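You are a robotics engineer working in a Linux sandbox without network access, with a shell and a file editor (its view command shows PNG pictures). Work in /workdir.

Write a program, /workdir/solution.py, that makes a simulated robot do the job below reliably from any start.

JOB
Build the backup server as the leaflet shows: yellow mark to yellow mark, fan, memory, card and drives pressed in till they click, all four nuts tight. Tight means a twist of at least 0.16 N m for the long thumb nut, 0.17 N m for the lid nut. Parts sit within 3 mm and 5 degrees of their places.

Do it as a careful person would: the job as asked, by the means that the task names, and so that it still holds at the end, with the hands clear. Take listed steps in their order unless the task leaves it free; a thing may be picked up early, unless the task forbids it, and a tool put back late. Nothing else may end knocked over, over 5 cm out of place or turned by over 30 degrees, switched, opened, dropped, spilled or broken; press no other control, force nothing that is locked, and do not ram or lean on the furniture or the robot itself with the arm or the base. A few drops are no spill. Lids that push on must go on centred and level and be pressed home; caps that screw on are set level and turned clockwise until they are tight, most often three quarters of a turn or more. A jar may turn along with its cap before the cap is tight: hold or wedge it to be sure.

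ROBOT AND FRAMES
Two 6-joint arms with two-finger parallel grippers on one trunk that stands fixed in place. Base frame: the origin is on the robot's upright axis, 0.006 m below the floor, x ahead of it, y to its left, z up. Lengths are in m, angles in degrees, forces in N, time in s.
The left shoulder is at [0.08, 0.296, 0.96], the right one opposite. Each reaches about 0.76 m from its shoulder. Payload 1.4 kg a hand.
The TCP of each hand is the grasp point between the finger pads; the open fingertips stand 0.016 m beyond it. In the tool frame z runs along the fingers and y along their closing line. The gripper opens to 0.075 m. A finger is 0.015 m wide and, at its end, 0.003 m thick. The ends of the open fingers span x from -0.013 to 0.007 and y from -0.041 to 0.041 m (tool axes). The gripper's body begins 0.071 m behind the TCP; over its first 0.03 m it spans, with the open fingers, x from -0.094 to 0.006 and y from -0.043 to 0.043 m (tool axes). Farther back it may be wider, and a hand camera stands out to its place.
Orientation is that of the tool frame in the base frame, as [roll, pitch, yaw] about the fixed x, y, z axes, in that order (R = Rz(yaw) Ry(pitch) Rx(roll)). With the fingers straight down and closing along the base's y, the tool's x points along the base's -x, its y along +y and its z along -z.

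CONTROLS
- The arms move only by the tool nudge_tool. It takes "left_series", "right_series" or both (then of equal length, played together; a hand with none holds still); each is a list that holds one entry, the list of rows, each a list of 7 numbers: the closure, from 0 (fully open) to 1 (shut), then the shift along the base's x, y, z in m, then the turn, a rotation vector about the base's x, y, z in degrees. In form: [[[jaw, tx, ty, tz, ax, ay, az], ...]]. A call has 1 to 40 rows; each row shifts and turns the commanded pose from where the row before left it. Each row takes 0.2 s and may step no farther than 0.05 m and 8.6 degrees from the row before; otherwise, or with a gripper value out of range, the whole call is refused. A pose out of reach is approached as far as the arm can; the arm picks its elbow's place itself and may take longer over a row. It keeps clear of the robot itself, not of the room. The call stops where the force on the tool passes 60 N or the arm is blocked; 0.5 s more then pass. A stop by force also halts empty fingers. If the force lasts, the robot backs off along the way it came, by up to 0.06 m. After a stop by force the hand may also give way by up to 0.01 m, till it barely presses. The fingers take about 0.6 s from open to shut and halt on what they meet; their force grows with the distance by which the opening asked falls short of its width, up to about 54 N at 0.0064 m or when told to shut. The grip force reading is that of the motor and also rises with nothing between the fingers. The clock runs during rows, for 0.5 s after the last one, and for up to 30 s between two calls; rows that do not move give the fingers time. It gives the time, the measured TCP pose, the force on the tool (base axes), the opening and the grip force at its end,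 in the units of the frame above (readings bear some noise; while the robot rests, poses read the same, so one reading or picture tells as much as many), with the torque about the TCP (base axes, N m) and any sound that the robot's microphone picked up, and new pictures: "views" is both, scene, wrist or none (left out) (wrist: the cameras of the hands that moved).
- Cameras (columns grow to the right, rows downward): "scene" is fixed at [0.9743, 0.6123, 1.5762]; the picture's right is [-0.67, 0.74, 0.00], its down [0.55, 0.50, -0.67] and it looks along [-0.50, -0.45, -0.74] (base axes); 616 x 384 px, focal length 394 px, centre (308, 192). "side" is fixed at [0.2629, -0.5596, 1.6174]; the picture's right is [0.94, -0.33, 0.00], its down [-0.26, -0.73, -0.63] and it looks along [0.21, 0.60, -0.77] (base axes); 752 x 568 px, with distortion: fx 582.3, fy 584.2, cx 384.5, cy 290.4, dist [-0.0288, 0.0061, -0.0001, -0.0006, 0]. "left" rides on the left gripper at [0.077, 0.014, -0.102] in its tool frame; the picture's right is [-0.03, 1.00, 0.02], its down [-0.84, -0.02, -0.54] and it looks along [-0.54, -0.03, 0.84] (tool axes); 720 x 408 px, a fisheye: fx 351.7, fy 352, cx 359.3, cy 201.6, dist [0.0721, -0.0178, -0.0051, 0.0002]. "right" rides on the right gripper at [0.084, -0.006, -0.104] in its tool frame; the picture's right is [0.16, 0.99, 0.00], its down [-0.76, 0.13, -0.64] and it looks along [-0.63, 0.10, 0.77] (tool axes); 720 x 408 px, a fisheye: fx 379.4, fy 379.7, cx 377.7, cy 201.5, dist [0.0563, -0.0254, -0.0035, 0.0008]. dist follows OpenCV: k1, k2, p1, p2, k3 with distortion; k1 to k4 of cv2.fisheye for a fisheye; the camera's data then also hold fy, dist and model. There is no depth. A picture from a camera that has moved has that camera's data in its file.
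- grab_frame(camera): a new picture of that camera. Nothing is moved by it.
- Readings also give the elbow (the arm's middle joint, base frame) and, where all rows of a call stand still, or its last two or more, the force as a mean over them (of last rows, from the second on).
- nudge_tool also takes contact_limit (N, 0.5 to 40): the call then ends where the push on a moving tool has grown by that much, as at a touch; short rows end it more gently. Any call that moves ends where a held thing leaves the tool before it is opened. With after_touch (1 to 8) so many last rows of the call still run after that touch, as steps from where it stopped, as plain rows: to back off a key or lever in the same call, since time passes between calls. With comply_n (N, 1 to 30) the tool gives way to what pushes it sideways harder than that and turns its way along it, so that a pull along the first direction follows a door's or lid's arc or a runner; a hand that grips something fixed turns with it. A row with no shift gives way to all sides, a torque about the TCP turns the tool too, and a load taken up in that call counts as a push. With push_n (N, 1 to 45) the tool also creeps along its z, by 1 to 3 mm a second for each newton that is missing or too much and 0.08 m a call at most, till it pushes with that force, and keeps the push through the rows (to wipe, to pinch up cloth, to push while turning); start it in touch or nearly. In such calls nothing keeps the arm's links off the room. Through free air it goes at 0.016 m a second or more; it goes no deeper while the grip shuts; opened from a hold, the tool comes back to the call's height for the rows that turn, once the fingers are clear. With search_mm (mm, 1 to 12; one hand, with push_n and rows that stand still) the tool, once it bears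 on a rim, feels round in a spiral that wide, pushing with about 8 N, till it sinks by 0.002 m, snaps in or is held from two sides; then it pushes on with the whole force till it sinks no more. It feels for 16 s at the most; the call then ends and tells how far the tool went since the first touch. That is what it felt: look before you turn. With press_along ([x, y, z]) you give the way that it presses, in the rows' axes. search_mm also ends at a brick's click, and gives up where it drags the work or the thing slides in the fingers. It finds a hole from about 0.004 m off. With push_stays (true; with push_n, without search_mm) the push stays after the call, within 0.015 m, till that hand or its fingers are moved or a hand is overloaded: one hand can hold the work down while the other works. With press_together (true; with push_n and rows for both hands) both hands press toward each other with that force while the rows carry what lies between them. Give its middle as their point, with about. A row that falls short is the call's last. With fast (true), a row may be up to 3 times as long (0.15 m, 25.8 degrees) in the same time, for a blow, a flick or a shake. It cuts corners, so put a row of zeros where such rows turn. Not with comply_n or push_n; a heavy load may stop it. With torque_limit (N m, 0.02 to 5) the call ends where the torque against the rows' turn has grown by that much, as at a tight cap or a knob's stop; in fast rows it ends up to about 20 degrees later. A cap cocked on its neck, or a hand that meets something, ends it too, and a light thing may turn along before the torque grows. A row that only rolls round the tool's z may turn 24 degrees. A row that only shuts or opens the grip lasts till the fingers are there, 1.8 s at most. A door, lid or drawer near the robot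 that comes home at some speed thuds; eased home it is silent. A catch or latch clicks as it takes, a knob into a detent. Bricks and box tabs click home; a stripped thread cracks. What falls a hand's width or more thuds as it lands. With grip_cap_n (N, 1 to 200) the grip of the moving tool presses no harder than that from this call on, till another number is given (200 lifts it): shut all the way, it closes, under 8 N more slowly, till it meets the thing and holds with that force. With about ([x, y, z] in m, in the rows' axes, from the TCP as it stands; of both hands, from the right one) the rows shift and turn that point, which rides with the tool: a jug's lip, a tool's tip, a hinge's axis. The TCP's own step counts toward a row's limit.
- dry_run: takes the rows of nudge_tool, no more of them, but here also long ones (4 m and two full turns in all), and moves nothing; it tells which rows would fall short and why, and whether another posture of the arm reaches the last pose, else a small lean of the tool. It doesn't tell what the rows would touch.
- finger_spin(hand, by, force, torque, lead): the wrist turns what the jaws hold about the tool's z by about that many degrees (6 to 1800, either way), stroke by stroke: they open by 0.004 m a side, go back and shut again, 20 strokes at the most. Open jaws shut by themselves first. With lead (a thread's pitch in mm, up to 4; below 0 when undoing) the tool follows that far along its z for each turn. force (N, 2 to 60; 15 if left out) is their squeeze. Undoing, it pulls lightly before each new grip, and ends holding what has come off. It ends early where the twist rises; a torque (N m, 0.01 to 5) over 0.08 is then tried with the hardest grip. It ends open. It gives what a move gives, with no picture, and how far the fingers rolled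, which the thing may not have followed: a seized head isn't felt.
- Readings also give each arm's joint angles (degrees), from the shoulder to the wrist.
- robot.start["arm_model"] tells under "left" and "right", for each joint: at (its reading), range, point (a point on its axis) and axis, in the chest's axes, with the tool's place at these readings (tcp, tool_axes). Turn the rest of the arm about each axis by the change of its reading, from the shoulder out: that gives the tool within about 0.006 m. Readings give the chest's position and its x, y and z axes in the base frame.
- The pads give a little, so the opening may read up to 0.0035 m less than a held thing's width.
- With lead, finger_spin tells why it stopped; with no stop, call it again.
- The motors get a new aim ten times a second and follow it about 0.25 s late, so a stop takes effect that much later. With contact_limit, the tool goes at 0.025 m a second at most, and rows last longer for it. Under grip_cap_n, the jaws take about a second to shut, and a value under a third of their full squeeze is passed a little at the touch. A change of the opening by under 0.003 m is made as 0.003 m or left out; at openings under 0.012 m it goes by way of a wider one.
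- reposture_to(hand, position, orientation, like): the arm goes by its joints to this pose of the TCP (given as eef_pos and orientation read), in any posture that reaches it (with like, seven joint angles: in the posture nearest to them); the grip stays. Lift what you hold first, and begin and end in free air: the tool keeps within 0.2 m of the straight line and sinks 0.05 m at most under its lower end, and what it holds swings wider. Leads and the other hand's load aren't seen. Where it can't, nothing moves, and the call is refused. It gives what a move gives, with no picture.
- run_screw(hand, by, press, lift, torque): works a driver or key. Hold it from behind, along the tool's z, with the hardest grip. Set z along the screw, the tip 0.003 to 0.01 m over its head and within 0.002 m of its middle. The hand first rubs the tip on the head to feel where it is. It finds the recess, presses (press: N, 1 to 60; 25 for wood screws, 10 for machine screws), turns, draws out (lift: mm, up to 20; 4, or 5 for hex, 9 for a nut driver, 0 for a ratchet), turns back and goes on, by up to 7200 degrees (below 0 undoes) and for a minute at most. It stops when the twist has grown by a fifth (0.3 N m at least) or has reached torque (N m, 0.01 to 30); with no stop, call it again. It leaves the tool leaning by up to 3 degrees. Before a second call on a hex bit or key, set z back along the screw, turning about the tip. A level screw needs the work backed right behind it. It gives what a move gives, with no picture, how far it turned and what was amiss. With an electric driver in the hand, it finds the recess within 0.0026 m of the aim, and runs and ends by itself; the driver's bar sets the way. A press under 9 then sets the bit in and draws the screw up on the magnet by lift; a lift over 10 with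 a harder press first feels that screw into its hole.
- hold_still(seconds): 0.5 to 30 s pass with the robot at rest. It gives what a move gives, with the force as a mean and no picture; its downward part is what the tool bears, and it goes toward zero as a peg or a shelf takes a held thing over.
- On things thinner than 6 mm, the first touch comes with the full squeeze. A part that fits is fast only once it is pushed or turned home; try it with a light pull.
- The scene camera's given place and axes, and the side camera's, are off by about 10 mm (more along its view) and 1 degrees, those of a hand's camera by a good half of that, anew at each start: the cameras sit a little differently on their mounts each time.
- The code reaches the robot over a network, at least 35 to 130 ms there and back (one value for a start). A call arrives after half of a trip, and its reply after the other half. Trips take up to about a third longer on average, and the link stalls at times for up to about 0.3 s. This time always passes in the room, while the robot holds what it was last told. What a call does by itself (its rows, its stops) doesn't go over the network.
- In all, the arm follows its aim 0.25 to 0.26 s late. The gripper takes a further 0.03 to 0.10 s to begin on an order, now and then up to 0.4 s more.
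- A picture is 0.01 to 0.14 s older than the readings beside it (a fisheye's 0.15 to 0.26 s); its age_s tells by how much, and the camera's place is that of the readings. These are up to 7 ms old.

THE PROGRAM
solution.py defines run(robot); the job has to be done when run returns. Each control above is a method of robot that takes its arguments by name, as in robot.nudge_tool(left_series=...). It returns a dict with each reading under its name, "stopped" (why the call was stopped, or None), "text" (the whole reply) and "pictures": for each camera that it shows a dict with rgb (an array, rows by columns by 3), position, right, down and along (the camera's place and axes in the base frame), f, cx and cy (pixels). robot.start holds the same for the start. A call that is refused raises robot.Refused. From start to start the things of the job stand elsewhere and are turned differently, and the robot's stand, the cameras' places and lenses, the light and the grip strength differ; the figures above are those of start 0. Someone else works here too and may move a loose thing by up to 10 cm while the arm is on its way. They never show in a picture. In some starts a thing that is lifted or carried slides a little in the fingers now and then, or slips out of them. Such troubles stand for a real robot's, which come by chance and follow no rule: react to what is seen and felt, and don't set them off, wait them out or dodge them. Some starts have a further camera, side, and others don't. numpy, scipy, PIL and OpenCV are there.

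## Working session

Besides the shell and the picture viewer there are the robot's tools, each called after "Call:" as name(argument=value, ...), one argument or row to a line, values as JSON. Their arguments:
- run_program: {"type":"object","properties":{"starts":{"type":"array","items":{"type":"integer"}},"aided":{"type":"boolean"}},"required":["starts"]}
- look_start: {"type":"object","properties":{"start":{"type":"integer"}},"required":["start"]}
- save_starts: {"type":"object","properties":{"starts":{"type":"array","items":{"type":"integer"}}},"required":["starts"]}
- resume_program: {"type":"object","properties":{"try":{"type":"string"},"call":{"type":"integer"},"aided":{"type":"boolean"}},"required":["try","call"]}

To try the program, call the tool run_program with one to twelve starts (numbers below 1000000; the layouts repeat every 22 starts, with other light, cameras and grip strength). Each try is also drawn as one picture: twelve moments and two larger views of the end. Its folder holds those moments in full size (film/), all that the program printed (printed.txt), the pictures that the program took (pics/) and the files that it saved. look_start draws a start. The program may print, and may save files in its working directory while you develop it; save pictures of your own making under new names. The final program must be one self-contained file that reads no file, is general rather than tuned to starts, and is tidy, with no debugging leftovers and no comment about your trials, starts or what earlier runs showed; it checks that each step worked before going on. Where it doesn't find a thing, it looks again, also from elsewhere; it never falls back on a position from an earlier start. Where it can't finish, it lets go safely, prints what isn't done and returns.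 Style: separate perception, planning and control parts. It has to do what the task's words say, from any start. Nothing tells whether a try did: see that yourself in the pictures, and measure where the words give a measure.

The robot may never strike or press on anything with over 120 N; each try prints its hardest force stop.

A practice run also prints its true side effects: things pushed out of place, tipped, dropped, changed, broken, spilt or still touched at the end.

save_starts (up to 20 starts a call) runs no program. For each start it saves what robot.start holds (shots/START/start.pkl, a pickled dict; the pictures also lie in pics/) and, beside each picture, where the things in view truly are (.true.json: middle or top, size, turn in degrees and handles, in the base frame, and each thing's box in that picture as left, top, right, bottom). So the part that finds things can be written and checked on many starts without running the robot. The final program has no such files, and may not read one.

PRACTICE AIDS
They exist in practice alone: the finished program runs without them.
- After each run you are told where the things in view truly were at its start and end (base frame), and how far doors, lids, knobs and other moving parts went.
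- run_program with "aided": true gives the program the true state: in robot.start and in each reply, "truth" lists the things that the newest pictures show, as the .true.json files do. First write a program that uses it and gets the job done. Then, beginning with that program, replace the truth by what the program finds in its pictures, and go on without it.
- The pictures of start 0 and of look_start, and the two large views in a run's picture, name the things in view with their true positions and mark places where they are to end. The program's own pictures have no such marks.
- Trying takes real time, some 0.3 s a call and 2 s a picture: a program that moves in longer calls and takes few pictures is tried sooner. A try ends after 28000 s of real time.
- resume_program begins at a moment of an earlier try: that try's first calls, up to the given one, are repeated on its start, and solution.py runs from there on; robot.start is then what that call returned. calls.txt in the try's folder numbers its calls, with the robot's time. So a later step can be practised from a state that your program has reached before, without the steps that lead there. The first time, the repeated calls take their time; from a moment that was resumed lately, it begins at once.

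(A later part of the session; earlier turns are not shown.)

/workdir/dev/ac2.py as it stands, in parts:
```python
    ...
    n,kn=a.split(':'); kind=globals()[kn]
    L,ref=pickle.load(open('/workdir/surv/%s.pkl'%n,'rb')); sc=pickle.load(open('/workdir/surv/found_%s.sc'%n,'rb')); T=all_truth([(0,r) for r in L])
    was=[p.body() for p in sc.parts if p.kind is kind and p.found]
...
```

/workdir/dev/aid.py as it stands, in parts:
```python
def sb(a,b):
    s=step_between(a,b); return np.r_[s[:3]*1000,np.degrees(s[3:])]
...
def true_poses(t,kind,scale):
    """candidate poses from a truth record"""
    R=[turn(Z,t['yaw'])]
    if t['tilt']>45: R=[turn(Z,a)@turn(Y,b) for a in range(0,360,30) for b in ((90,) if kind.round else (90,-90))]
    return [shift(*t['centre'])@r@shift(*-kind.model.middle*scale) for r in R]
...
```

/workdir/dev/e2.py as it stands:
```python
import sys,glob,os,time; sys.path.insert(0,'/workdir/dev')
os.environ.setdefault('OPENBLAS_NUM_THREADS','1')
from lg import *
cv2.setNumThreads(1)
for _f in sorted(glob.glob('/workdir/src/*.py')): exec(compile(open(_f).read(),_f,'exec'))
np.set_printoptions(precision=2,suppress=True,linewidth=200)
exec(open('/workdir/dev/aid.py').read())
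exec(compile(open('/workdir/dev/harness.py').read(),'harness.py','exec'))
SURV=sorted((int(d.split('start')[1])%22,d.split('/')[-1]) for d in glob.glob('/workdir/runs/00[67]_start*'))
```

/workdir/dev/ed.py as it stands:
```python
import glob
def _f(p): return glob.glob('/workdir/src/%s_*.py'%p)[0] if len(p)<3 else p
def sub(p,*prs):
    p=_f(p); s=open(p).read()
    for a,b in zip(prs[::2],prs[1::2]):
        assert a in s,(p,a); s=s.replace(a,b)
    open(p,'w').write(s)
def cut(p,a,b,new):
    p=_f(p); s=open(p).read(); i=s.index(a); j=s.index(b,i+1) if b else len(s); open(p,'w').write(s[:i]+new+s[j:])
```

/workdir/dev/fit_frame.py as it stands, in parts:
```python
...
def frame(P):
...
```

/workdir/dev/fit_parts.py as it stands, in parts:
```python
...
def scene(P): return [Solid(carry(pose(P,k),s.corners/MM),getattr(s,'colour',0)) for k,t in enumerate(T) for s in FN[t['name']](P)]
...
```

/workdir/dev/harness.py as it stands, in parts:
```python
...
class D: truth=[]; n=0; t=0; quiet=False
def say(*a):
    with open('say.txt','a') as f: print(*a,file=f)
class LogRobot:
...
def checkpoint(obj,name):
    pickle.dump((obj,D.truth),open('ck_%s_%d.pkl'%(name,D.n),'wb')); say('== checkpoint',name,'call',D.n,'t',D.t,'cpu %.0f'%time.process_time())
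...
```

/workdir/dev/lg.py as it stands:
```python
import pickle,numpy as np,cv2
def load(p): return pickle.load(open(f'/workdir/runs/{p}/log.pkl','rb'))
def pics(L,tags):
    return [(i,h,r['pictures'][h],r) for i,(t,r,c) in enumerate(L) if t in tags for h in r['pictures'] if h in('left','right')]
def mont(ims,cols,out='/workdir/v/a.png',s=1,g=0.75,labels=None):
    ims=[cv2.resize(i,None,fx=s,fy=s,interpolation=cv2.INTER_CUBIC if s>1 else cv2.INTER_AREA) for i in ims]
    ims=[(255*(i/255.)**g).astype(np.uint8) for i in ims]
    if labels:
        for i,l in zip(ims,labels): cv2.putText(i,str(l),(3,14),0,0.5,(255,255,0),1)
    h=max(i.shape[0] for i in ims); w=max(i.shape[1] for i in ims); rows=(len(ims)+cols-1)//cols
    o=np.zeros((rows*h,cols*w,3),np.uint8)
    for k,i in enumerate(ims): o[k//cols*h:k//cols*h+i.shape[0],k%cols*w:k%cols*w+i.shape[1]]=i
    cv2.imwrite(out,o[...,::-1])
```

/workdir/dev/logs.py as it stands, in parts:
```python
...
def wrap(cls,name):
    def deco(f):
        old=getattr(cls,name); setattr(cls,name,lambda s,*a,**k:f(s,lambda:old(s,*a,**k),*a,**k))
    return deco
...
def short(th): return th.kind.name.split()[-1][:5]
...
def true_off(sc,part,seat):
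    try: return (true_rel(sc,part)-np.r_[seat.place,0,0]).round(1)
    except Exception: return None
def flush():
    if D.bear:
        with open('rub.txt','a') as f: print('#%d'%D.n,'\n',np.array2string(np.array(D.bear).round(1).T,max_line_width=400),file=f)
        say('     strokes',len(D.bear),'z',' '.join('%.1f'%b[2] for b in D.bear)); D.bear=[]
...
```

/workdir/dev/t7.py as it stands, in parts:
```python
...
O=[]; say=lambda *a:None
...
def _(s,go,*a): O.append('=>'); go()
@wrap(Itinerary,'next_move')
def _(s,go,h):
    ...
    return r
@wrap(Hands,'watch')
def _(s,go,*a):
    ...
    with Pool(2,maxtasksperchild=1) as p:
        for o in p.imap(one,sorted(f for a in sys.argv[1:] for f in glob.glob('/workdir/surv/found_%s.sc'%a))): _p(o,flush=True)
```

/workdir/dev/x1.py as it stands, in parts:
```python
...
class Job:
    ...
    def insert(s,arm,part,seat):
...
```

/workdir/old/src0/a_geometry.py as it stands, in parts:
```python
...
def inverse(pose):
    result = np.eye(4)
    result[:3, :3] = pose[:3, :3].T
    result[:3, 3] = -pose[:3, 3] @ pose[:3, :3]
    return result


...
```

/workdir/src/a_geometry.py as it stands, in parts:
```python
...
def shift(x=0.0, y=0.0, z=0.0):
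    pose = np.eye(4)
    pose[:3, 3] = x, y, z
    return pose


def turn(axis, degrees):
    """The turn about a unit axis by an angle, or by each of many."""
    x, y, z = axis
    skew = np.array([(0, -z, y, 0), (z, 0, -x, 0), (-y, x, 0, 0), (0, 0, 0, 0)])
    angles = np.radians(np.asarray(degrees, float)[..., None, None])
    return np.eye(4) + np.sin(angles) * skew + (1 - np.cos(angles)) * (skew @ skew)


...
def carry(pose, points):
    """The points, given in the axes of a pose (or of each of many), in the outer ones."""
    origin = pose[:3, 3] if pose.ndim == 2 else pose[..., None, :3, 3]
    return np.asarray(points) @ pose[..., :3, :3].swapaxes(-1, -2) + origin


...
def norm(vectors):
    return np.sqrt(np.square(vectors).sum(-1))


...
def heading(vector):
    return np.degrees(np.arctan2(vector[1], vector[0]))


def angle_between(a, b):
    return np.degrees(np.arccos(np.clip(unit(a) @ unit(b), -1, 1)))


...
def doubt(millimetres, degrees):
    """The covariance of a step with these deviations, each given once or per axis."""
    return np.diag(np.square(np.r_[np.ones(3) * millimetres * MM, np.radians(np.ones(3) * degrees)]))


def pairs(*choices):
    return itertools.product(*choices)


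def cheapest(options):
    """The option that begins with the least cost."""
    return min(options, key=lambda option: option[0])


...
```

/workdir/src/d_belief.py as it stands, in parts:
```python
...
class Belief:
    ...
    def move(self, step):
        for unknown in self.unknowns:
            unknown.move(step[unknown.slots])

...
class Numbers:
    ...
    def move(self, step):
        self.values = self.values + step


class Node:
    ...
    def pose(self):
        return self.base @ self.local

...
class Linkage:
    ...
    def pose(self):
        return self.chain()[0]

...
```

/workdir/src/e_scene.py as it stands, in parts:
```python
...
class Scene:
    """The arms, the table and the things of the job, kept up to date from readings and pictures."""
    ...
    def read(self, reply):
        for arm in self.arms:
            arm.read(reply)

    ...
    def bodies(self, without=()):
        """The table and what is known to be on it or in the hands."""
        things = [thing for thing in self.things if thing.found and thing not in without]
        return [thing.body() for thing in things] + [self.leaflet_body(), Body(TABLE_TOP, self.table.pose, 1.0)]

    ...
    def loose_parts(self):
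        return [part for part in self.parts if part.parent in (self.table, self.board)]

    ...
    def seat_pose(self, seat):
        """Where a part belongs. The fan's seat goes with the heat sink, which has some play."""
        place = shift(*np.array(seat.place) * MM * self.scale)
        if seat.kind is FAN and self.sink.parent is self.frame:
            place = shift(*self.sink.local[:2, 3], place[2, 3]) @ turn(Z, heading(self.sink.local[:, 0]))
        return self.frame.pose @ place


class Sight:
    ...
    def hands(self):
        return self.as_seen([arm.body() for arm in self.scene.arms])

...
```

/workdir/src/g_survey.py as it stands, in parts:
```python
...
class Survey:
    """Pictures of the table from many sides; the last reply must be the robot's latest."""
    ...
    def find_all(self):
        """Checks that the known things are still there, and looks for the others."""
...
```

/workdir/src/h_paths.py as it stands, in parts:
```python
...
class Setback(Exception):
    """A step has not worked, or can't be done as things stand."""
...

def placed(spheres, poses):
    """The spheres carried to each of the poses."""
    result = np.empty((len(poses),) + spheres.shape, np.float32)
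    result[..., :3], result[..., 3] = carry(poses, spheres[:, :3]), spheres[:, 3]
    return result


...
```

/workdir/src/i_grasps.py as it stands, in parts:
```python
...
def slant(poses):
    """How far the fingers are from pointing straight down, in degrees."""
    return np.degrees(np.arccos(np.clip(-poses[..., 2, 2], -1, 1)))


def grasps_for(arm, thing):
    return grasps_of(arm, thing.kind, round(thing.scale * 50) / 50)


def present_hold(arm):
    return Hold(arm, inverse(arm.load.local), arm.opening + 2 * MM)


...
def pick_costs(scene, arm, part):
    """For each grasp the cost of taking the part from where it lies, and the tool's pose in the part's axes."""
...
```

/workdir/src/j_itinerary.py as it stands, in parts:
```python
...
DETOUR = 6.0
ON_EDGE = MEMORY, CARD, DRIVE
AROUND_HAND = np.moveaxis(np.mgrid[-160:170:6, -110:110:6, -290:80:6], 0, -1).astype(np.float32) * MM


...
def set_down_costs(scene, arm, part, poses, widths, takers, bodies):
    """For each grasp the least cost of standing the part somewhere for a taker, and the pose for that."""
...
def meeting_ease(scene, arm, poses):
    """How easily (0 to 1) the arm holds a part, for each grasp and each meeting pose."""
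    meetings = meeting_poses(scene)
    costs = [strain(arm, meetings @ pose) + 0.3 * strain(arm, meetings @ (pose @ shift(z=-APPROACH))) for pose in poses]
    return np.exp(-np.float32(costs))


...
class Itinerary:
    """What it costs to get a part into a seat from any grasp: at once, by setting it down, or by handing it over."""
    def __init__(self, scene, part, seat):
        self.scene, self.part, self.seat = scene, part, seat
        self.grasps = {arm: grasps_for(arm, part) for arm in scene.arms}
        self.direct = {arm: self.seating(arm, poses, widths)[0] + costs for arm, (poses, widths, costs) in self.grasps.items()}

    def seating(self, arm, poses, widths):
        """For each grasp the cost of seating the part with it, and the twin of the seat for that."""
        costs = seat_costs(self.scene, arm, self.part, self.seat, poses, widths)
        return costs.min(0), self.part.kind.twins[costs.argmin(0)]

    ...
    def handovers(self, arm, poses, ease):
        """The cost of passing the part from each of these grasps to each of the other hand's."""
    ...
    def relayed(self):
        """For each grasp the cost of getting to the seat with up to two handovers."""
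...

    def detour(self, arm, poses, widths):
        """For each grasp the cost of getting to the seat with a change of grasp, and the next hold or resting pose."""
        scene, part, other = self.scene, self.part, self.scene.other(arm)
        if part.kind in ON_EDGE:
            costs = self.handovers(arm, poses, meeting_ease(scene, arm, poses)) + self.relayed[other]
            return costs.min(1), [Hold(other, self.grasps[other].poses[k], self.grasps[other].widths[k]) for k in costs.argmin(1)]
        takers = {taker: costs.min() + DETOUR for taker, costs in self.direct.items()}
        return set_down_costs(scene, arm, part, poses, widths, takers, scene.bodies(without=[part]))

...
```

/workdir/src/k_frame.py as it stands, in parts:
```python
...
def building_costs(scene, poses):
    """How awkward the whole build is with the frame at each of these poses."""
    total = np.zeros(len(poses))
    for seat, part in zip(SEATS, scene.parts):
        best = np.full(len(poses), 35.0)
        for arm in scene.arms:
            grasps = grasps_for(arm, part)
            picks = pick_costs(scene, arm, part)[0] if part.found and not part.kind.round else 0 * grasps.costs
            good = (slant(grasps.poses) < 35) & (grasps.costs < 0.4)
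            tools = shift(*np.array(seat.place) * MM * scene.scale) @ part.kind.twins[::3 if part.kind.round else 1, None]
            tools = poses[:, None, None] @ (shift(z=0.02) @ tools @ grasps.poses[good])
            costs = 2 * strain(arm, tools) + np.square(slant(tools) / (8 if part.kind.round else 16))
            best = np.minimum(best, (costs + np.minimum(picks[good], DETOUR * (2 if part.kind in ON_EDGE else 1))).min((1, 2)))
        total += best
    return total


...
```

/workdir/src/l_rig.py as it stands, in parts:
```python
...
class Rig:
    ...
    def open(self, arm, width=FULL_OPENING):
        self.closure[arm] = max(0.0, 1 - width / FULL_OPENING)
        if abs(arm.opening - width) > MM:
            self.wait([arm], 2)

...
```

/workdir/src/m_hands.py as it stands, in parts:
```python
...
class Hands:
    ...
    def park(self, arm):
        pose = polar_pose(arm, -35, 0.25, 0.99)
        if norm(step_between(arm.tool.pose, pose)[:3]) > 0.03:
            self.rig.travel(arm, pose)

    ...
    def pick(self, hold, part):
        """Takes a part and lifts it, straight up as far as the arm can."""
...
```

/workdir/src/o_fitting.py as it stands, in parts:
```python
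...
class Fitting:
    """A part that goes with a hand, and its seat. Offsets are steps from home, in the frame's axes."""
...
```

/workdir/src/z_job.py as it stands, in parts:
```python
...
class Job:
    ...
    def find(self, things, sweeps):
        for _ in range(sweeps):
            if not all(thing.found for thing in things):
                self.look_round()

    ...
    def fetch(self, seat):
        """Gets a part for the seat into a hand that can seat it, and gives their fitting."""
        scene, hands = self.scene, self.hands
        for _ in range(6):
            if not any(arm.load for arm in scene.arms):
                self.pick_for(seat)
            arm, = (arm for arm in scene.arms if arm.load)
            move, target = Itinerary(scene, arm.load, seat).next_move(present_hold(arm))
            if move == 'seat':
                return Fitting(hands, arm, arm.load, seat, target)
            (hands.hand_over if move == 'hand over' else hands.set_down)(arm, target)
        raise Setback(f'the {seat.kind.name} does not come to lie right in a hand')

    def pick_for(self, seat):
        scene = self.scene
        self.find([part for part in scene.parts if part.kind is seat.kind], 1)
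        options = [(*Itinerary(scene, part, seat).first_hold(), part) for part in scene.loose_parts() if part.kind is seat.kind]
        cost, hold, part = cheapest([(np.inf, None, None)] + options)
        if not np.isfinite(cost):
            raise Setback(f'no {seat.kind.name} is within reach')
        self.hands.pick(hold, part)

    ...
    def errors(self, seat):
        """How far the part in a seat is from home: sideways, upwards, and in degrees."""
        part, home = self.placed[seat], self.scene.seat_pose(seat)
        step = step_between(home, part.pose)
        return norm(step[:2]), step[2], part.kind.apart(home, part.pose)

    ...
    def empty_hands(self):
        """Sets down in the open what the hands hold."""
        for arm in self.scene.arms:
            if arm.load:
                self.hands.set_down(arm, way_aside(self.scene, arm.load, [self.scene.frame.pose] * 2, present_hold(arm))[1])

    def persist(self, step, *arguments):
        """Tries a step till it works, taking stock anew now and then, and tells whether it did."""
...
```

```bash
cd /workdir/dev; python - <<'E'
from ed import *
cut('j',"        self.grasps = {arm: grasps_for","    def seating",'''        self.grasps, self.direct = {}, {}
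        sides = turn(Z, (0, 90, 180, 270) if part.kind.round else (0,))
        for arm in scene.arms:
            poses, widths, costs = grasps_for(arm, part)
            self.grasps[arm] = Grasps((sides[:, None] @ poses).reshape(-1, 4, 4), *np.tile([widths, costs], len(sides)))
            self.direct[arm] = np.tile(self.seating(arm, poses, widths)[0] + costs, len(sides))

''')
cut('j',"    def detour(",None,'''    def handing_over(self, arm, poses, widths):
        """For each grasp the cost of getting to the seat by way of the other hand, and that hand's hold."""
        other = self.scene.other(arm)
        costs = self.handovers(arm, poses, meeting_ease(self.scene, arm, poses)) + self.relayed[other]
        return costs.min(1), [Hold(other, self.grasps[other].poses[k], self.grasps[other].widths[k]) for k in costs.argmin(1)]

    def setting_down(self, arm, poses, widths):
        """For each grasp the cost of getting to the seat by way of the table, and the resting pose."""
        takers = {taker: costs.min() + DETOUR for taker, costs in self.direct.items()}
        return set_down_costs(self.scene, arm, self.part, poses, widths, takers, self.scene.bodies(without=[self.part]))

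    def best_move(self, starts):
        """The best first move from any of these grasps, given for each arm."""
        moves = [Move(np.inf, None, None, None)]
        floor = min(costs.min() for costs in self.direct.values()) + min([np.inf] + [grasps.costs.min() for grasps in starts.values()])
        ways = (SEAT, self.seating, 0), (SET_DOWN, self.setting_down, DETOUR + 1), (HAND_OVER, self.handing_over, 2 * DETOUR)
        for (action, onward, least), (arm, (poses, widths, costs)) in pairs(ways, starts.items()):
            if cheapest(moves).cost > floor + least and not (action == SET_DOWN and self.part.kind in ON_EDGE):
                further, targets = onward(arm, poses, widths)
                best = np.argmin(costs + further)
                moves.append(Move(costs[best] + further[best], Hold(arm, poses[best], widths[best]), action, targets[best]))
        return cheapest(moves)

    def from_rest(self):
        starts = {}
        for arm in self.scene.arms:
            costs, poses = pick_costs(self.scene, arm, self.part)
            able = np.isfinite(costs)
            if able.any():
                starts[arm] = Grasps(poses[able], grasps_for(arm, self.part).widths[able], costs[able])
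        return self.best_move(starts)

    def from_hold(self, hold):
        return self.best_move({hold.arm: Grasps(hold.pose[None], np.array([hold.width]), np.zeros(1))})
''')
sub('j',"ON_EDGE = MEMORY","""SEAT, SET_DOWN, HAND_OVER = 'seat', 'set down', 'hand over'
# The cost of the whole way, the hold it begins with, what is done first, and with which twin, resting pose or hold.
Move = namedtuple('Move', 'cost hold action target')
ON_EDGE = MEMORY""")
cut('z',"            move, target = Itin","        raise Setback(f'the {seat.kind.name} does not come",'''            move = Itinerary(scene, arm.load, seat).from_hold(present_hold(arm))
            if move.action == SEAT:
                return Fitting(hands, arm, arm.load, seat, move.target)
            if move.action is None:
                break
            (hands.hand_over if move.action == HAND_OVER else hands.set_down)(arm, move.target)
''')
cut('z',"        options = [(*Itinerary","    def place",'''        moves = {part: Itinerary(scene, part, seat).from_rest() for part in scene.loose_parts() if part.kind is seat.kind}
        if not any(move.action for move in moves.values()):
            raise Setback(f'no {seat.kind.name} is within reach')
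        part = min(moves, key=lambda part: moves[part].cost)
        self.hands.pick(moves[part].hold, part)

''')
cut('/workdir/dev/t7.py',"@wrap(Itinerary","@wrap(Hands,'watch')","""@wrap(Itinerary,'from_hold')
def _(s,go,h):
    r=go()
    if r.action=='seat' and r.cost>6: O.append('c%.0f'%r.cost)
    return r
""")
E
python - <<'E'
import sys; sys.path.insert(0,'/workdir/dev')
from e2 import *
for n,kind in(('a14',SINK),('a06',DRIVE),('a17',FAN)):
    L,ref=pickle.load(open('/workdir/surv/%s.pkl'%n,'rb')); f='/workdir/surv/found_%s.sc'%n; sc=pickle.load(open(f,'rb'))
    for p,r in zip(sc.parts,ref.parts):
        if p.kind is kind: p.put(sc.table,sc.frame.pose@inverse(ref.frame.pose)@r.pose if r.found else sc.table.pose@shift(.24,-.5),doubt(1,1))
    pickle.dump(sc,open(f,'wb'))
E
timeout 570 python t7.py 'a*' 2>&1 | tee /tmp/t7.txt | cut -c1-520
```

```text
a00 t718 cpu43 l(0,0) down(0.38,0.32) DRAG 0.54,0.15,-68>0.43,0.11,-92 | 3:r(70,6) => l(10,1) | 7:l(31,27)w7 c8 | 8:l(50,3) c10 | 9:l(60,30) => r(20,29) | 11:l(20,2) sp45/16
a01 t707 cpu26 l(0,0) down(0.42,0.24) DRAG 0.60,-0.01,-92>0.43,-0.03,-86 | 2:r(0,0) sp210/8 | 3:r(120,5) => l(0,0) sp210/8 | 9:r(41,8)w6 c7 | 11:l(0,0) down(0.35,-0.04) r(0,0) sp180/16
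a02 t733 cpu23 r(10,2) down(0.28,-0.24) r(0,0) down(0.41,-0.44) DRAG 0.58,-0.07,137>0.47,-0.06,143 | 2:r(120,5) => l(10,1) sp210/16 | 3:r(50,5) down(0.36,-0.39) r(0,0) sp180/16 | 6:r(30,30) c8 | 10:l(43,32)w12 c6 | 12:l(10,1) down(0.36,-0.00) r(40,4) c7 !!no hand can turn the lid nut. !!no hand can turn the lid nut. Traceback (most recent call last):
  File "/workdir/dev/t7.py", line 50, in one
    if seat not in j.done: p=[p for p in sc.parts if p.kind is seat.kind and p.parent is not sc.frame][0]; p.put(sc.frame,sc.seat_pose(seat),doubt(1,1))
                             ~~~~~~~~~~~~~~~~~~~~~~~~~~~~~~~~~~~~~~~~~~~~~~~~~~~~~~~~~~~~~~~~~~~~~~~~~^^^
IndexError: list index out of range

a03 t684 cpu13 l(10,1) down(0.40,0.24) DRAG 0.55,0.04,-69>0.40,0.02,-93 | 2:r(0,0) sp210/8 | 3:r(50,5) down(0.40,-0.27) r(0,0) | 9:r(31,6)w7 | 11:l(30,3) sp210/8
a04 t808 cpu40 l(10,1) down(0.38,0.25) r(10,1) down(0.42,-0.21) DRAG 0.55,0.06,-71>0.41,0.03,-89 | 0:r(0,0) => l(150,1) => r(10,1) | 2:r(0,0) sp225/8 | 3:r(80,6) => l(0,0) | 5:r(30,28) c8 | 7:r(10,0) => l(140,29) => r(30,7) | 8:r(31,6)w7 | 9:r(43,8)w12 c7 | 11:r(0,0) sp180/16
a05 t678 cpu66 l(10,1) down(0.34,0.49) DRAG 0.51,0.15,-17>0.44,0.11,7 | 1:!!no heat sink is within reach. !!no heat sink is within reach. | 2:r(110,6) => l(0,0) sp225/8 | 3:r(100,6) => l(0,0) | 7:r(90,33) => !!the hands have no room to meet. => !!the hands have no room to meet. | 8:r(60,33) => l(30,6) | 9:r(60,33)w4 => l(30,2) | 11:l(0,0) sp165/16
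a06 t673 cpu23 DRAG 0.44,0.15,-11>0.43,0.08,-23 | 2:r(10,1) sp225/8 | 3:r(100,6) => l(0,0) | 4:r(21,15)w8 | 11:l(20,2) sp30/16
a07 t724 cpu30 l(0,0) down(0.40,0.37) DRAG 0.56,-0.03,-96>0.41,-0.07,-90 | 2:r(120,5) => l(20,2) sp210/8 | 3:r(100,6) => l(10,1) sp210/8 | 4:r(50,2) c10 | 9:r(8,1)w8 | 11:l(0,0) down(0.33,-0.02) r(0,0) sp210/16
a08 t738 cpu37 r(0,0) down(0.48,-0.33) l(0,0) down(0.33,0.39) DRAG 0.58,0.03,92>0.43,0.03,92 | 2:r(0,0) sp225/8 | 3:r(0,0) sp225/8 | 6:r(0,56) c8 | 8:r(31,6)w7 | 9:r(60,41)w4 => l(170,38) => r(30,6) | 12:r(10,1) sp135/16
a09 t646 cpu13 l(0,0) down(0.40,0.37) DRAG 0.55,-0.03,94>0.38,-0.04,88 | 9:r(13,2)w8 | 12:r(21,2)w8
a10 t754 cpu59 DRAG 0.53,0.07,26>0.50,0.08,38 | 2:r(50,5) down(0.35,-0.04) l(0,0) sp195/16 | 3:r(120,5) => l(0,0) sp225/8 | 4:r(21,16)w8 | 7:r(31,4)w7 | 8:r(61,34)w8 => l(20,33) | 9:r(63,34)w12 => l(20,33) | 10:l(10,2) !!the left arm cannot reach that far. !!the left arm cannot reach that far. | 11:l(0,0) sp180/16 | 12:r(13,2)w8 sp225/8
a11 t728 cpu37 l(10,1) down(0.33,0.18) DRAG 0.53,-0.00,-83>0.40,-0.01,-89 | 2:r(0,0) sp225/8 | 9:r(50,43)w5 => l(150,40) => r(0,0) | 11:r(10,1) sp225/8
a12 t689 cpu12 l(0,0) down(0.32,0.48) DRAG 0.42,0.16,168>0.40,0.09,-174 | 3:r(30,3) sp210/8 | 6:r(30,20) c7 | 12:l(40,4) c7 sp210/16
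a13 t624 cpu23 l(0,0) down(0.35,0.39) DRAG 0.53,0.00,-84>0.40,-0.03,-90 | 3:r(120,5) => l(0,0) | 4:!!no processor fan is within reach. !!no processor fan is within reach. | 9:r(13,2)w8 | 11:r(30,3) sp225/8
a14 t667 cpu35 DRAG 0.51,-0.16,136>0.46,-0.15,130 | 2:r(0,0) sp210/8 | 3:r(70,7) => l(150,3) => r(0,0) | 4:r(31,2)w7 | 7:r(10,4) => l(120,27) => r(10,0) | 10:!!no server lid is within reach. !!no server lid is within reach. | 12:!!no lid nut is within reach. !!no lid nut is within reach.
a15 t637 cpu13 l(10,1) down(0.34,0.18) DRAG 0.53,0.02,-82>0.38,-0.06,-82 | 3:r(0,0) sp225/8 | 8:r(8,1)w8 | 9:r(19,3)w16 | 11:r(20,2) sp210/8
a16 t584 cpu26 r(0,0) down(0.41,-0.27) l(0,0) down(0.46,0.26) l(10,1) down(0.40,0.20) DRAG 0.58,0.03,9>0.50,0.03,3 | 0:r(0,0) down(0.46,-0.10) !!no processor is within reach. !!no processor is within reach. | 2:r(30,3) sp90/16 | 3:r(0,0) sp225/8 | 7:r(90,32) => !!the hands have no room to meet. => !!the hands have no room to meet. | 8:r(34,3)w14 => l(60,34) c18 | 9:!!no backup drive is within reach. !!no backup drive is within reach. | 11:l(30,3) !!no hand can turn the lid nut. !!no hand can turn the lid nut. | 12:
  File "/workdir/dev/t7.py", line 50, in one
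    if seat not in j.done: p=[p for p in sc.parts if p.kind is seat.kind and p.parent is not sc.frame][0]; p.put(sc.frame,sc.seat_pose(seat),doubt(1,1))
                             ~~~~~~~~~~~~~~~~~~~~~~~~~~~~~~~~~~~~~~~~~~~~~~~~~~~~~~~~~~~~~~~~~~~~~~~~~^^^
IndexError: list index out of range

a17 t710 cpu48 l(0,0) down(0.41,0.18) DRAG 0.60,-0.06,-85>0.44,-0.10,-91 | 2:r(50,5) down(0.40,-0.45) r(0,0) | 3:r(110,6) => l(10,1) sp225/8 | 4:r(50,18)w5 c12 | 9:r(50,9)w5 c12 | 11:r(30,3) sp195/16 | 12:l(0,0) sp210/8
a18 t823 cpu53 DRAG 0.53,0.03,-77>0.44,0.00,-113 | 2:r(50,5) down(0.41,-0.36) r(0,0) sp210/8 | 3:r(50,5) down(0.41,-0.36) r(10,1) sp225/8 | 5:r(10,21) c7 | 7:r(13,4)w8 => l(140,28) => r(80,9) => l(20,30) | 9:r(50,38)w5 => l(160,39) => r(0,0) | 11:r(10,1) sp210/8
a19 t729 cpu36 r(0,0) down(0.42,-0.30) l(10,1) down(0.39,0.14) DRAG 0.61,-0.06,99>0.49,-0.06,93 DRAG 0.49,-0.06,93>0.47,-0.06,87 | 2:r(0,0) sp225/8 | 3:r(90,6) => l(30,3) sp225/8 | 7:r(13,1)w8 | 8:r(34,6)w14 | 9:r(54,9)w15 c12 | 11:l(0,0) sp210/8 | 12:r(10,1) sp150/16
a20 t713 cpu55 DRAG 0.51,0.16,179>0.47,0.14,179 | 3:r(130,5) => l(0,0) sp180/16 | 4:r(50,15) c11 | 5:r(30,30) c7 | 6:l(20,3) => r(120,49) => l(10,2) | 7:l(40,9) c11 | 8:r(50,9) c10 | 9:r(60,35)w4 => l(20,34) | 12:l(20,2) !!no hand can turn the lid nut. !!no hand can turn the lid nut. Traceback (most recent call last):
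  File "/workdir/dev/t7.py", line 50, in one
    if seat not in j.done: p=[p for p in sc.parts if p.kind is seat.kind and p.parent is not sc.frame][0]; p.put(sc.frame,sc.seat_pose(seat),doubt(1,1))
                             ~~~~~~~~~~~~~~~~~~~~~~~~~~~~~~~~~~~~~~~~~~~~~~~~~~~~~~~~~~~~~~~~~~~~~~~~~^^^
IndexError: list index out of range

a21 t831 cpu44 r(0,0) down(0.40,-0.27) l(10,1) down(0.39,0.36) DRAG 0.55,0.07,-93>0.43,0.08,-93 | 2:r(90,6) => l(0,0) sp210/8 | 3:r(110,6) => l(0,0) | 5:l(31,21)w7 | 7:r(10,36) => l(150,3) => r(110,29) => l(0,2) | 8:r(40,8) c6 | 9:r(50,3)w5 c10 | 11:l(30,3) sp120/16
```

```bash
cd /workdir/dev; cat > mp.py <<'E'
from e2 import *
def plan_view(scs,k=330):
    im=np.zeros((int(.78*k),int(1.12*k),3),np.uint8); px=lambda P:np.c_[(.58-P[:,1])*k,(.92-P[:,0])*k].astype(np.int32)
    for sc,col in zip(scs[::-1],[(255,255,0),(70,70,160)]):
        for b in sc.bodies()[:-1][:None if col[0]>99 else 1]: cv2.polylines(im,[cv2.convexHull(px(carry(b.pose,b.model.corners*b.scale)))],True,col)
    sc=scs[-1]
    for s in SEATS[2:]:
        if s.kind not in(LID,FAN): cv2.polylines(im,[cv2.convexHull(px(carry(sc.seat_pose(s),s.kind.model.corners)))],True,(0,255,120))
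    cv2.polylines(im,[px(carry(sc.edge,[(0,-2,0),(0,2,0)]))],False,(255,80,80))
    for a in sc.arms: cv2.circle(im,tuple(map(int,px(a.linkage.root[None])[0])),int(.5*k),(140,140,140))
    return im
if __name__=='__main__':
    mont([plan_view([pickle.load(open('/workdir/surv/%s_%s.sc'%(w,n),'rb')) for w in('found','drag')]) for n in sys.argv[1:]],4,labels=sys.argv[1:],g=1)
E
rm ../v/a.png; python mp.py a00 a02 a05 a06 a10 a13 a14 a16 a18 a19 a20 a21
```

```text
(no output)
```

View /workdir/v/a.png

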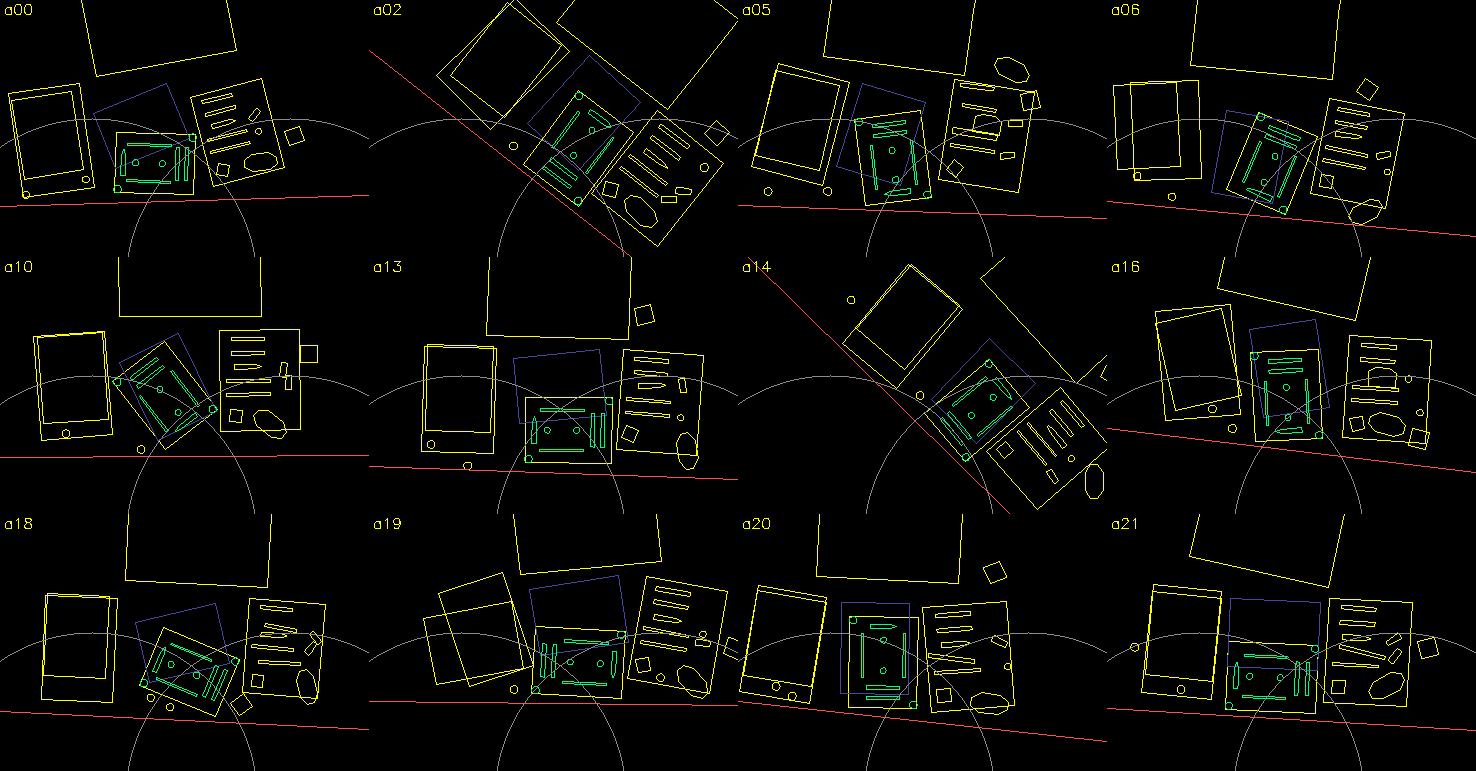

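```bash
cd /workdir/dev; cat > x6.py <<'E'
import e2
exec(compile(open('/workdir/dev/logs.py').read(),'logs.py','exec'),e2.__dict__)
from e2 import *
def run(robot):
    try: e2.run(LogRobot(robot))
    except Exception: say(traceback.format_exc()); print(traceback.format_exc()[-300:])
E
cat >> logs.py <<'E'
_print=print
def print(*a,**k):
    if k: return _print(*a,**k)
    flush(); say('!!',*a)
    if not a[0].startswith('Setback'): _print(*a)
def gs(h): return '%s(lean %.0f off %.0f wedge %.0f)'%(h.arm.name[0],slant(h.pose),1e3*norm(carry(h.pose,FINGERTIPS)[:2]),90-angle_between(h.pose[:3,1],Z))
def true_err(sc,th):
    try:
        f=[t for t in D.truth if t['name']=='server frame'][0]; G=true_poses(f,FRAME,f['size'][0]/.26)[0]@inverse(sc.frame.pose); m=carry(G,th.middle)
        t=min((t for t in D.truth if t['name'].endswith(th.kind.name)),key=lambda t:norm(m-t['centre'])); return round(1e3*norm((m-t['centre'])[:2])),round(angle_between(th.pose[:3,2],Z)),t['tilt']
    except Exception: return 999,0,0
@wrap(Job,'look_round')
def _(s,go):
    go(); E={t:true_err(s.scene,t) if t.found else None for t in s.scene.things}; say('* survey #%d scale %.3f'%(D.n,s.scene.scale),*['%s:%s'%(short(t),e) for t,e in E.items() if not e or e[0]>12 or abs(e[1]-e[2])>9]); checkpoint(s,'survey')
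@wrap(Job,'persist')
def _(s,go,step,*a):
    n=SEATS.index(a[0]) if a else 'f'; say('* STEP',n,a[0].kind.name if a else ''); r=go(); checkpoint(s,'p%s'%n); return r
@wrap(Job,'inspect')
def _(s,go,seat,arms):
    p=s.placed[seat]
    try: go()
    finally:
        if seat in s.placed: say('* => %s est %.1f %.1f %.1f'%(short(p),*np.array(s.errors(seat))*(1e3,1e3,1)),'true',true_off(s.scene,p,seat),'clicks',s.rig.clicks-s.clicks_before)
@wrap(Hands,'pick')
def _(s,go,hold,part): say('* pick #%d'%D.n,short(part),gs(hold),'slant %.0f'%slant(part.pose@hold.pose)); go(); say('  in hand',sb(inverse(hold.pose),part.local).round(1))
@wrap(Hands,'hand_over')
def _(s,go,arm,t): say('* hand over #%d'%D.n,gs(t)); go(); say('  in hand',sb(inverse(t.pose),t.arm.load.local).round(1))
@wrap(Hands,'set_down')
def _(s,go,arm,rest): p=arm.load; go(); say('* set down #%d'%D.n,rest[:3,3],'off',sb(rest,p.pose)[:3].round(),true_err(s.scene,p))
@wrap(Hands,'slide_frame')
def _(s,go,way): go(); say('* slid #%d'%D.n,*[np.r_[p[:2,3],heading(p[:,0])] for p in(way[0],way[-1])],'off',sb(way[-1],s.scene.frame.pose).round()[[0,1,5]])
@wrap(Hands,'press_on')
def _(s,go,*a): r=go(); say('  pressed #%d'%D.n,r); return r
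@wrap(Fitting,'come_over')
def _(s,go): go(); checkpoint((D.job,s),'ov%d'%SEATS.index(s.seat))
@wrap(Job,'build')
def _(s,go): D.job=s; go()
FAST=eval(open('/workdir/dev/fast.txt').read())
@wrap(Job,'screw_down')
def _(s,go,seat):
    if SEATS.index(seat) not in FAST: go()
@wrap(Job,'is_home')
def _(s,go,seat): return go() or SEATS.index(seat) in FAST
E
echo "(2,3,12)" > fast.txt
python - <<'E'
from ed import *
sub('j',"if cheapest(moves).cost > floor + least and not (action == SET_DOWN and self.part.kind in ON_EDGE):","if cheapest(moves).cost > floor + least and self.part.kind not in UNFIT.get(action, ()):",
"ON_EDGE = MEMORY, CARD, DRIVE\n","ON_EDGE = MEMORY, CARD, DRIVE\nUNFIT = {SET_DOWN: (PROCESSOR, *ON_EDGE), HAND_OVER: (LID,)}\n")
sub('k',"np.minimum(picks[good], DETOUR * (2 if part.kind in ON_EDGE else 1))","np.minimum(picks[good], DETOUR * (2.5 if part.kind in UNFIT[SET_DOWN] else 1))")
E
cat >> x6.py <<'E'
e2.TRIES=3
def build(s):
    D.job=s; s.find(s.scene.things,2); s.persist(s.bring_frame)
    for k,seat in enumerate(SEATS):
        if D.t>1500 or (k in(2,3,4) and SEATS[1] not in s.done) or (k>10 and SEATS[10] not in s.done): continue
        if not s.persist(s.install,seat):
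            with suppress(Setback): s.empty_hands()
            for a in s.scene.arms:
                if a.load:
                    with suppress(Setback): s.hands.park(a)
                    a.load.parent=None; a.load=None; s.rig.open(a)
Job.build=build
E
cat ../solution.py; sed -i 's/x5/x6/' ../solution.py; cat > tmp.py <<'E'
from x6 import *
os.chdir('/tmp'); L,ref=pickle.load(open('/workdir/surv/a09.pkl','rb')); sc=Scene(L[0]); Survey(sc,L).find_all(); print([(short(t),t.found and t.parent is sc.board) for t in sc.things],file=sys.stdout); sc.parts[4].parent=None; t=time.time(); Survey(sc,L).find_all(); print([t.found for t in sc.things],time.time()-t,file=sys.stdout)
E
python tmp.py
```

```text
import sys; sys.path.insert(0,'/workdir/dev')
from x5 import run
[('frame', False), ('board', False), ('board', False), ('proce', True), ('sink', False), ('nut', True), ('nut', False), ('fan', False), ('modul', True), ('modul', True), ('card', True), ('drive', True), ('drive', True), ('lid', False), ('nut', False), ('nut', False)]
[True, True, True, True, True, True, True, True, True, True, True, True, True, True, True, True] 8.889893770217896
```

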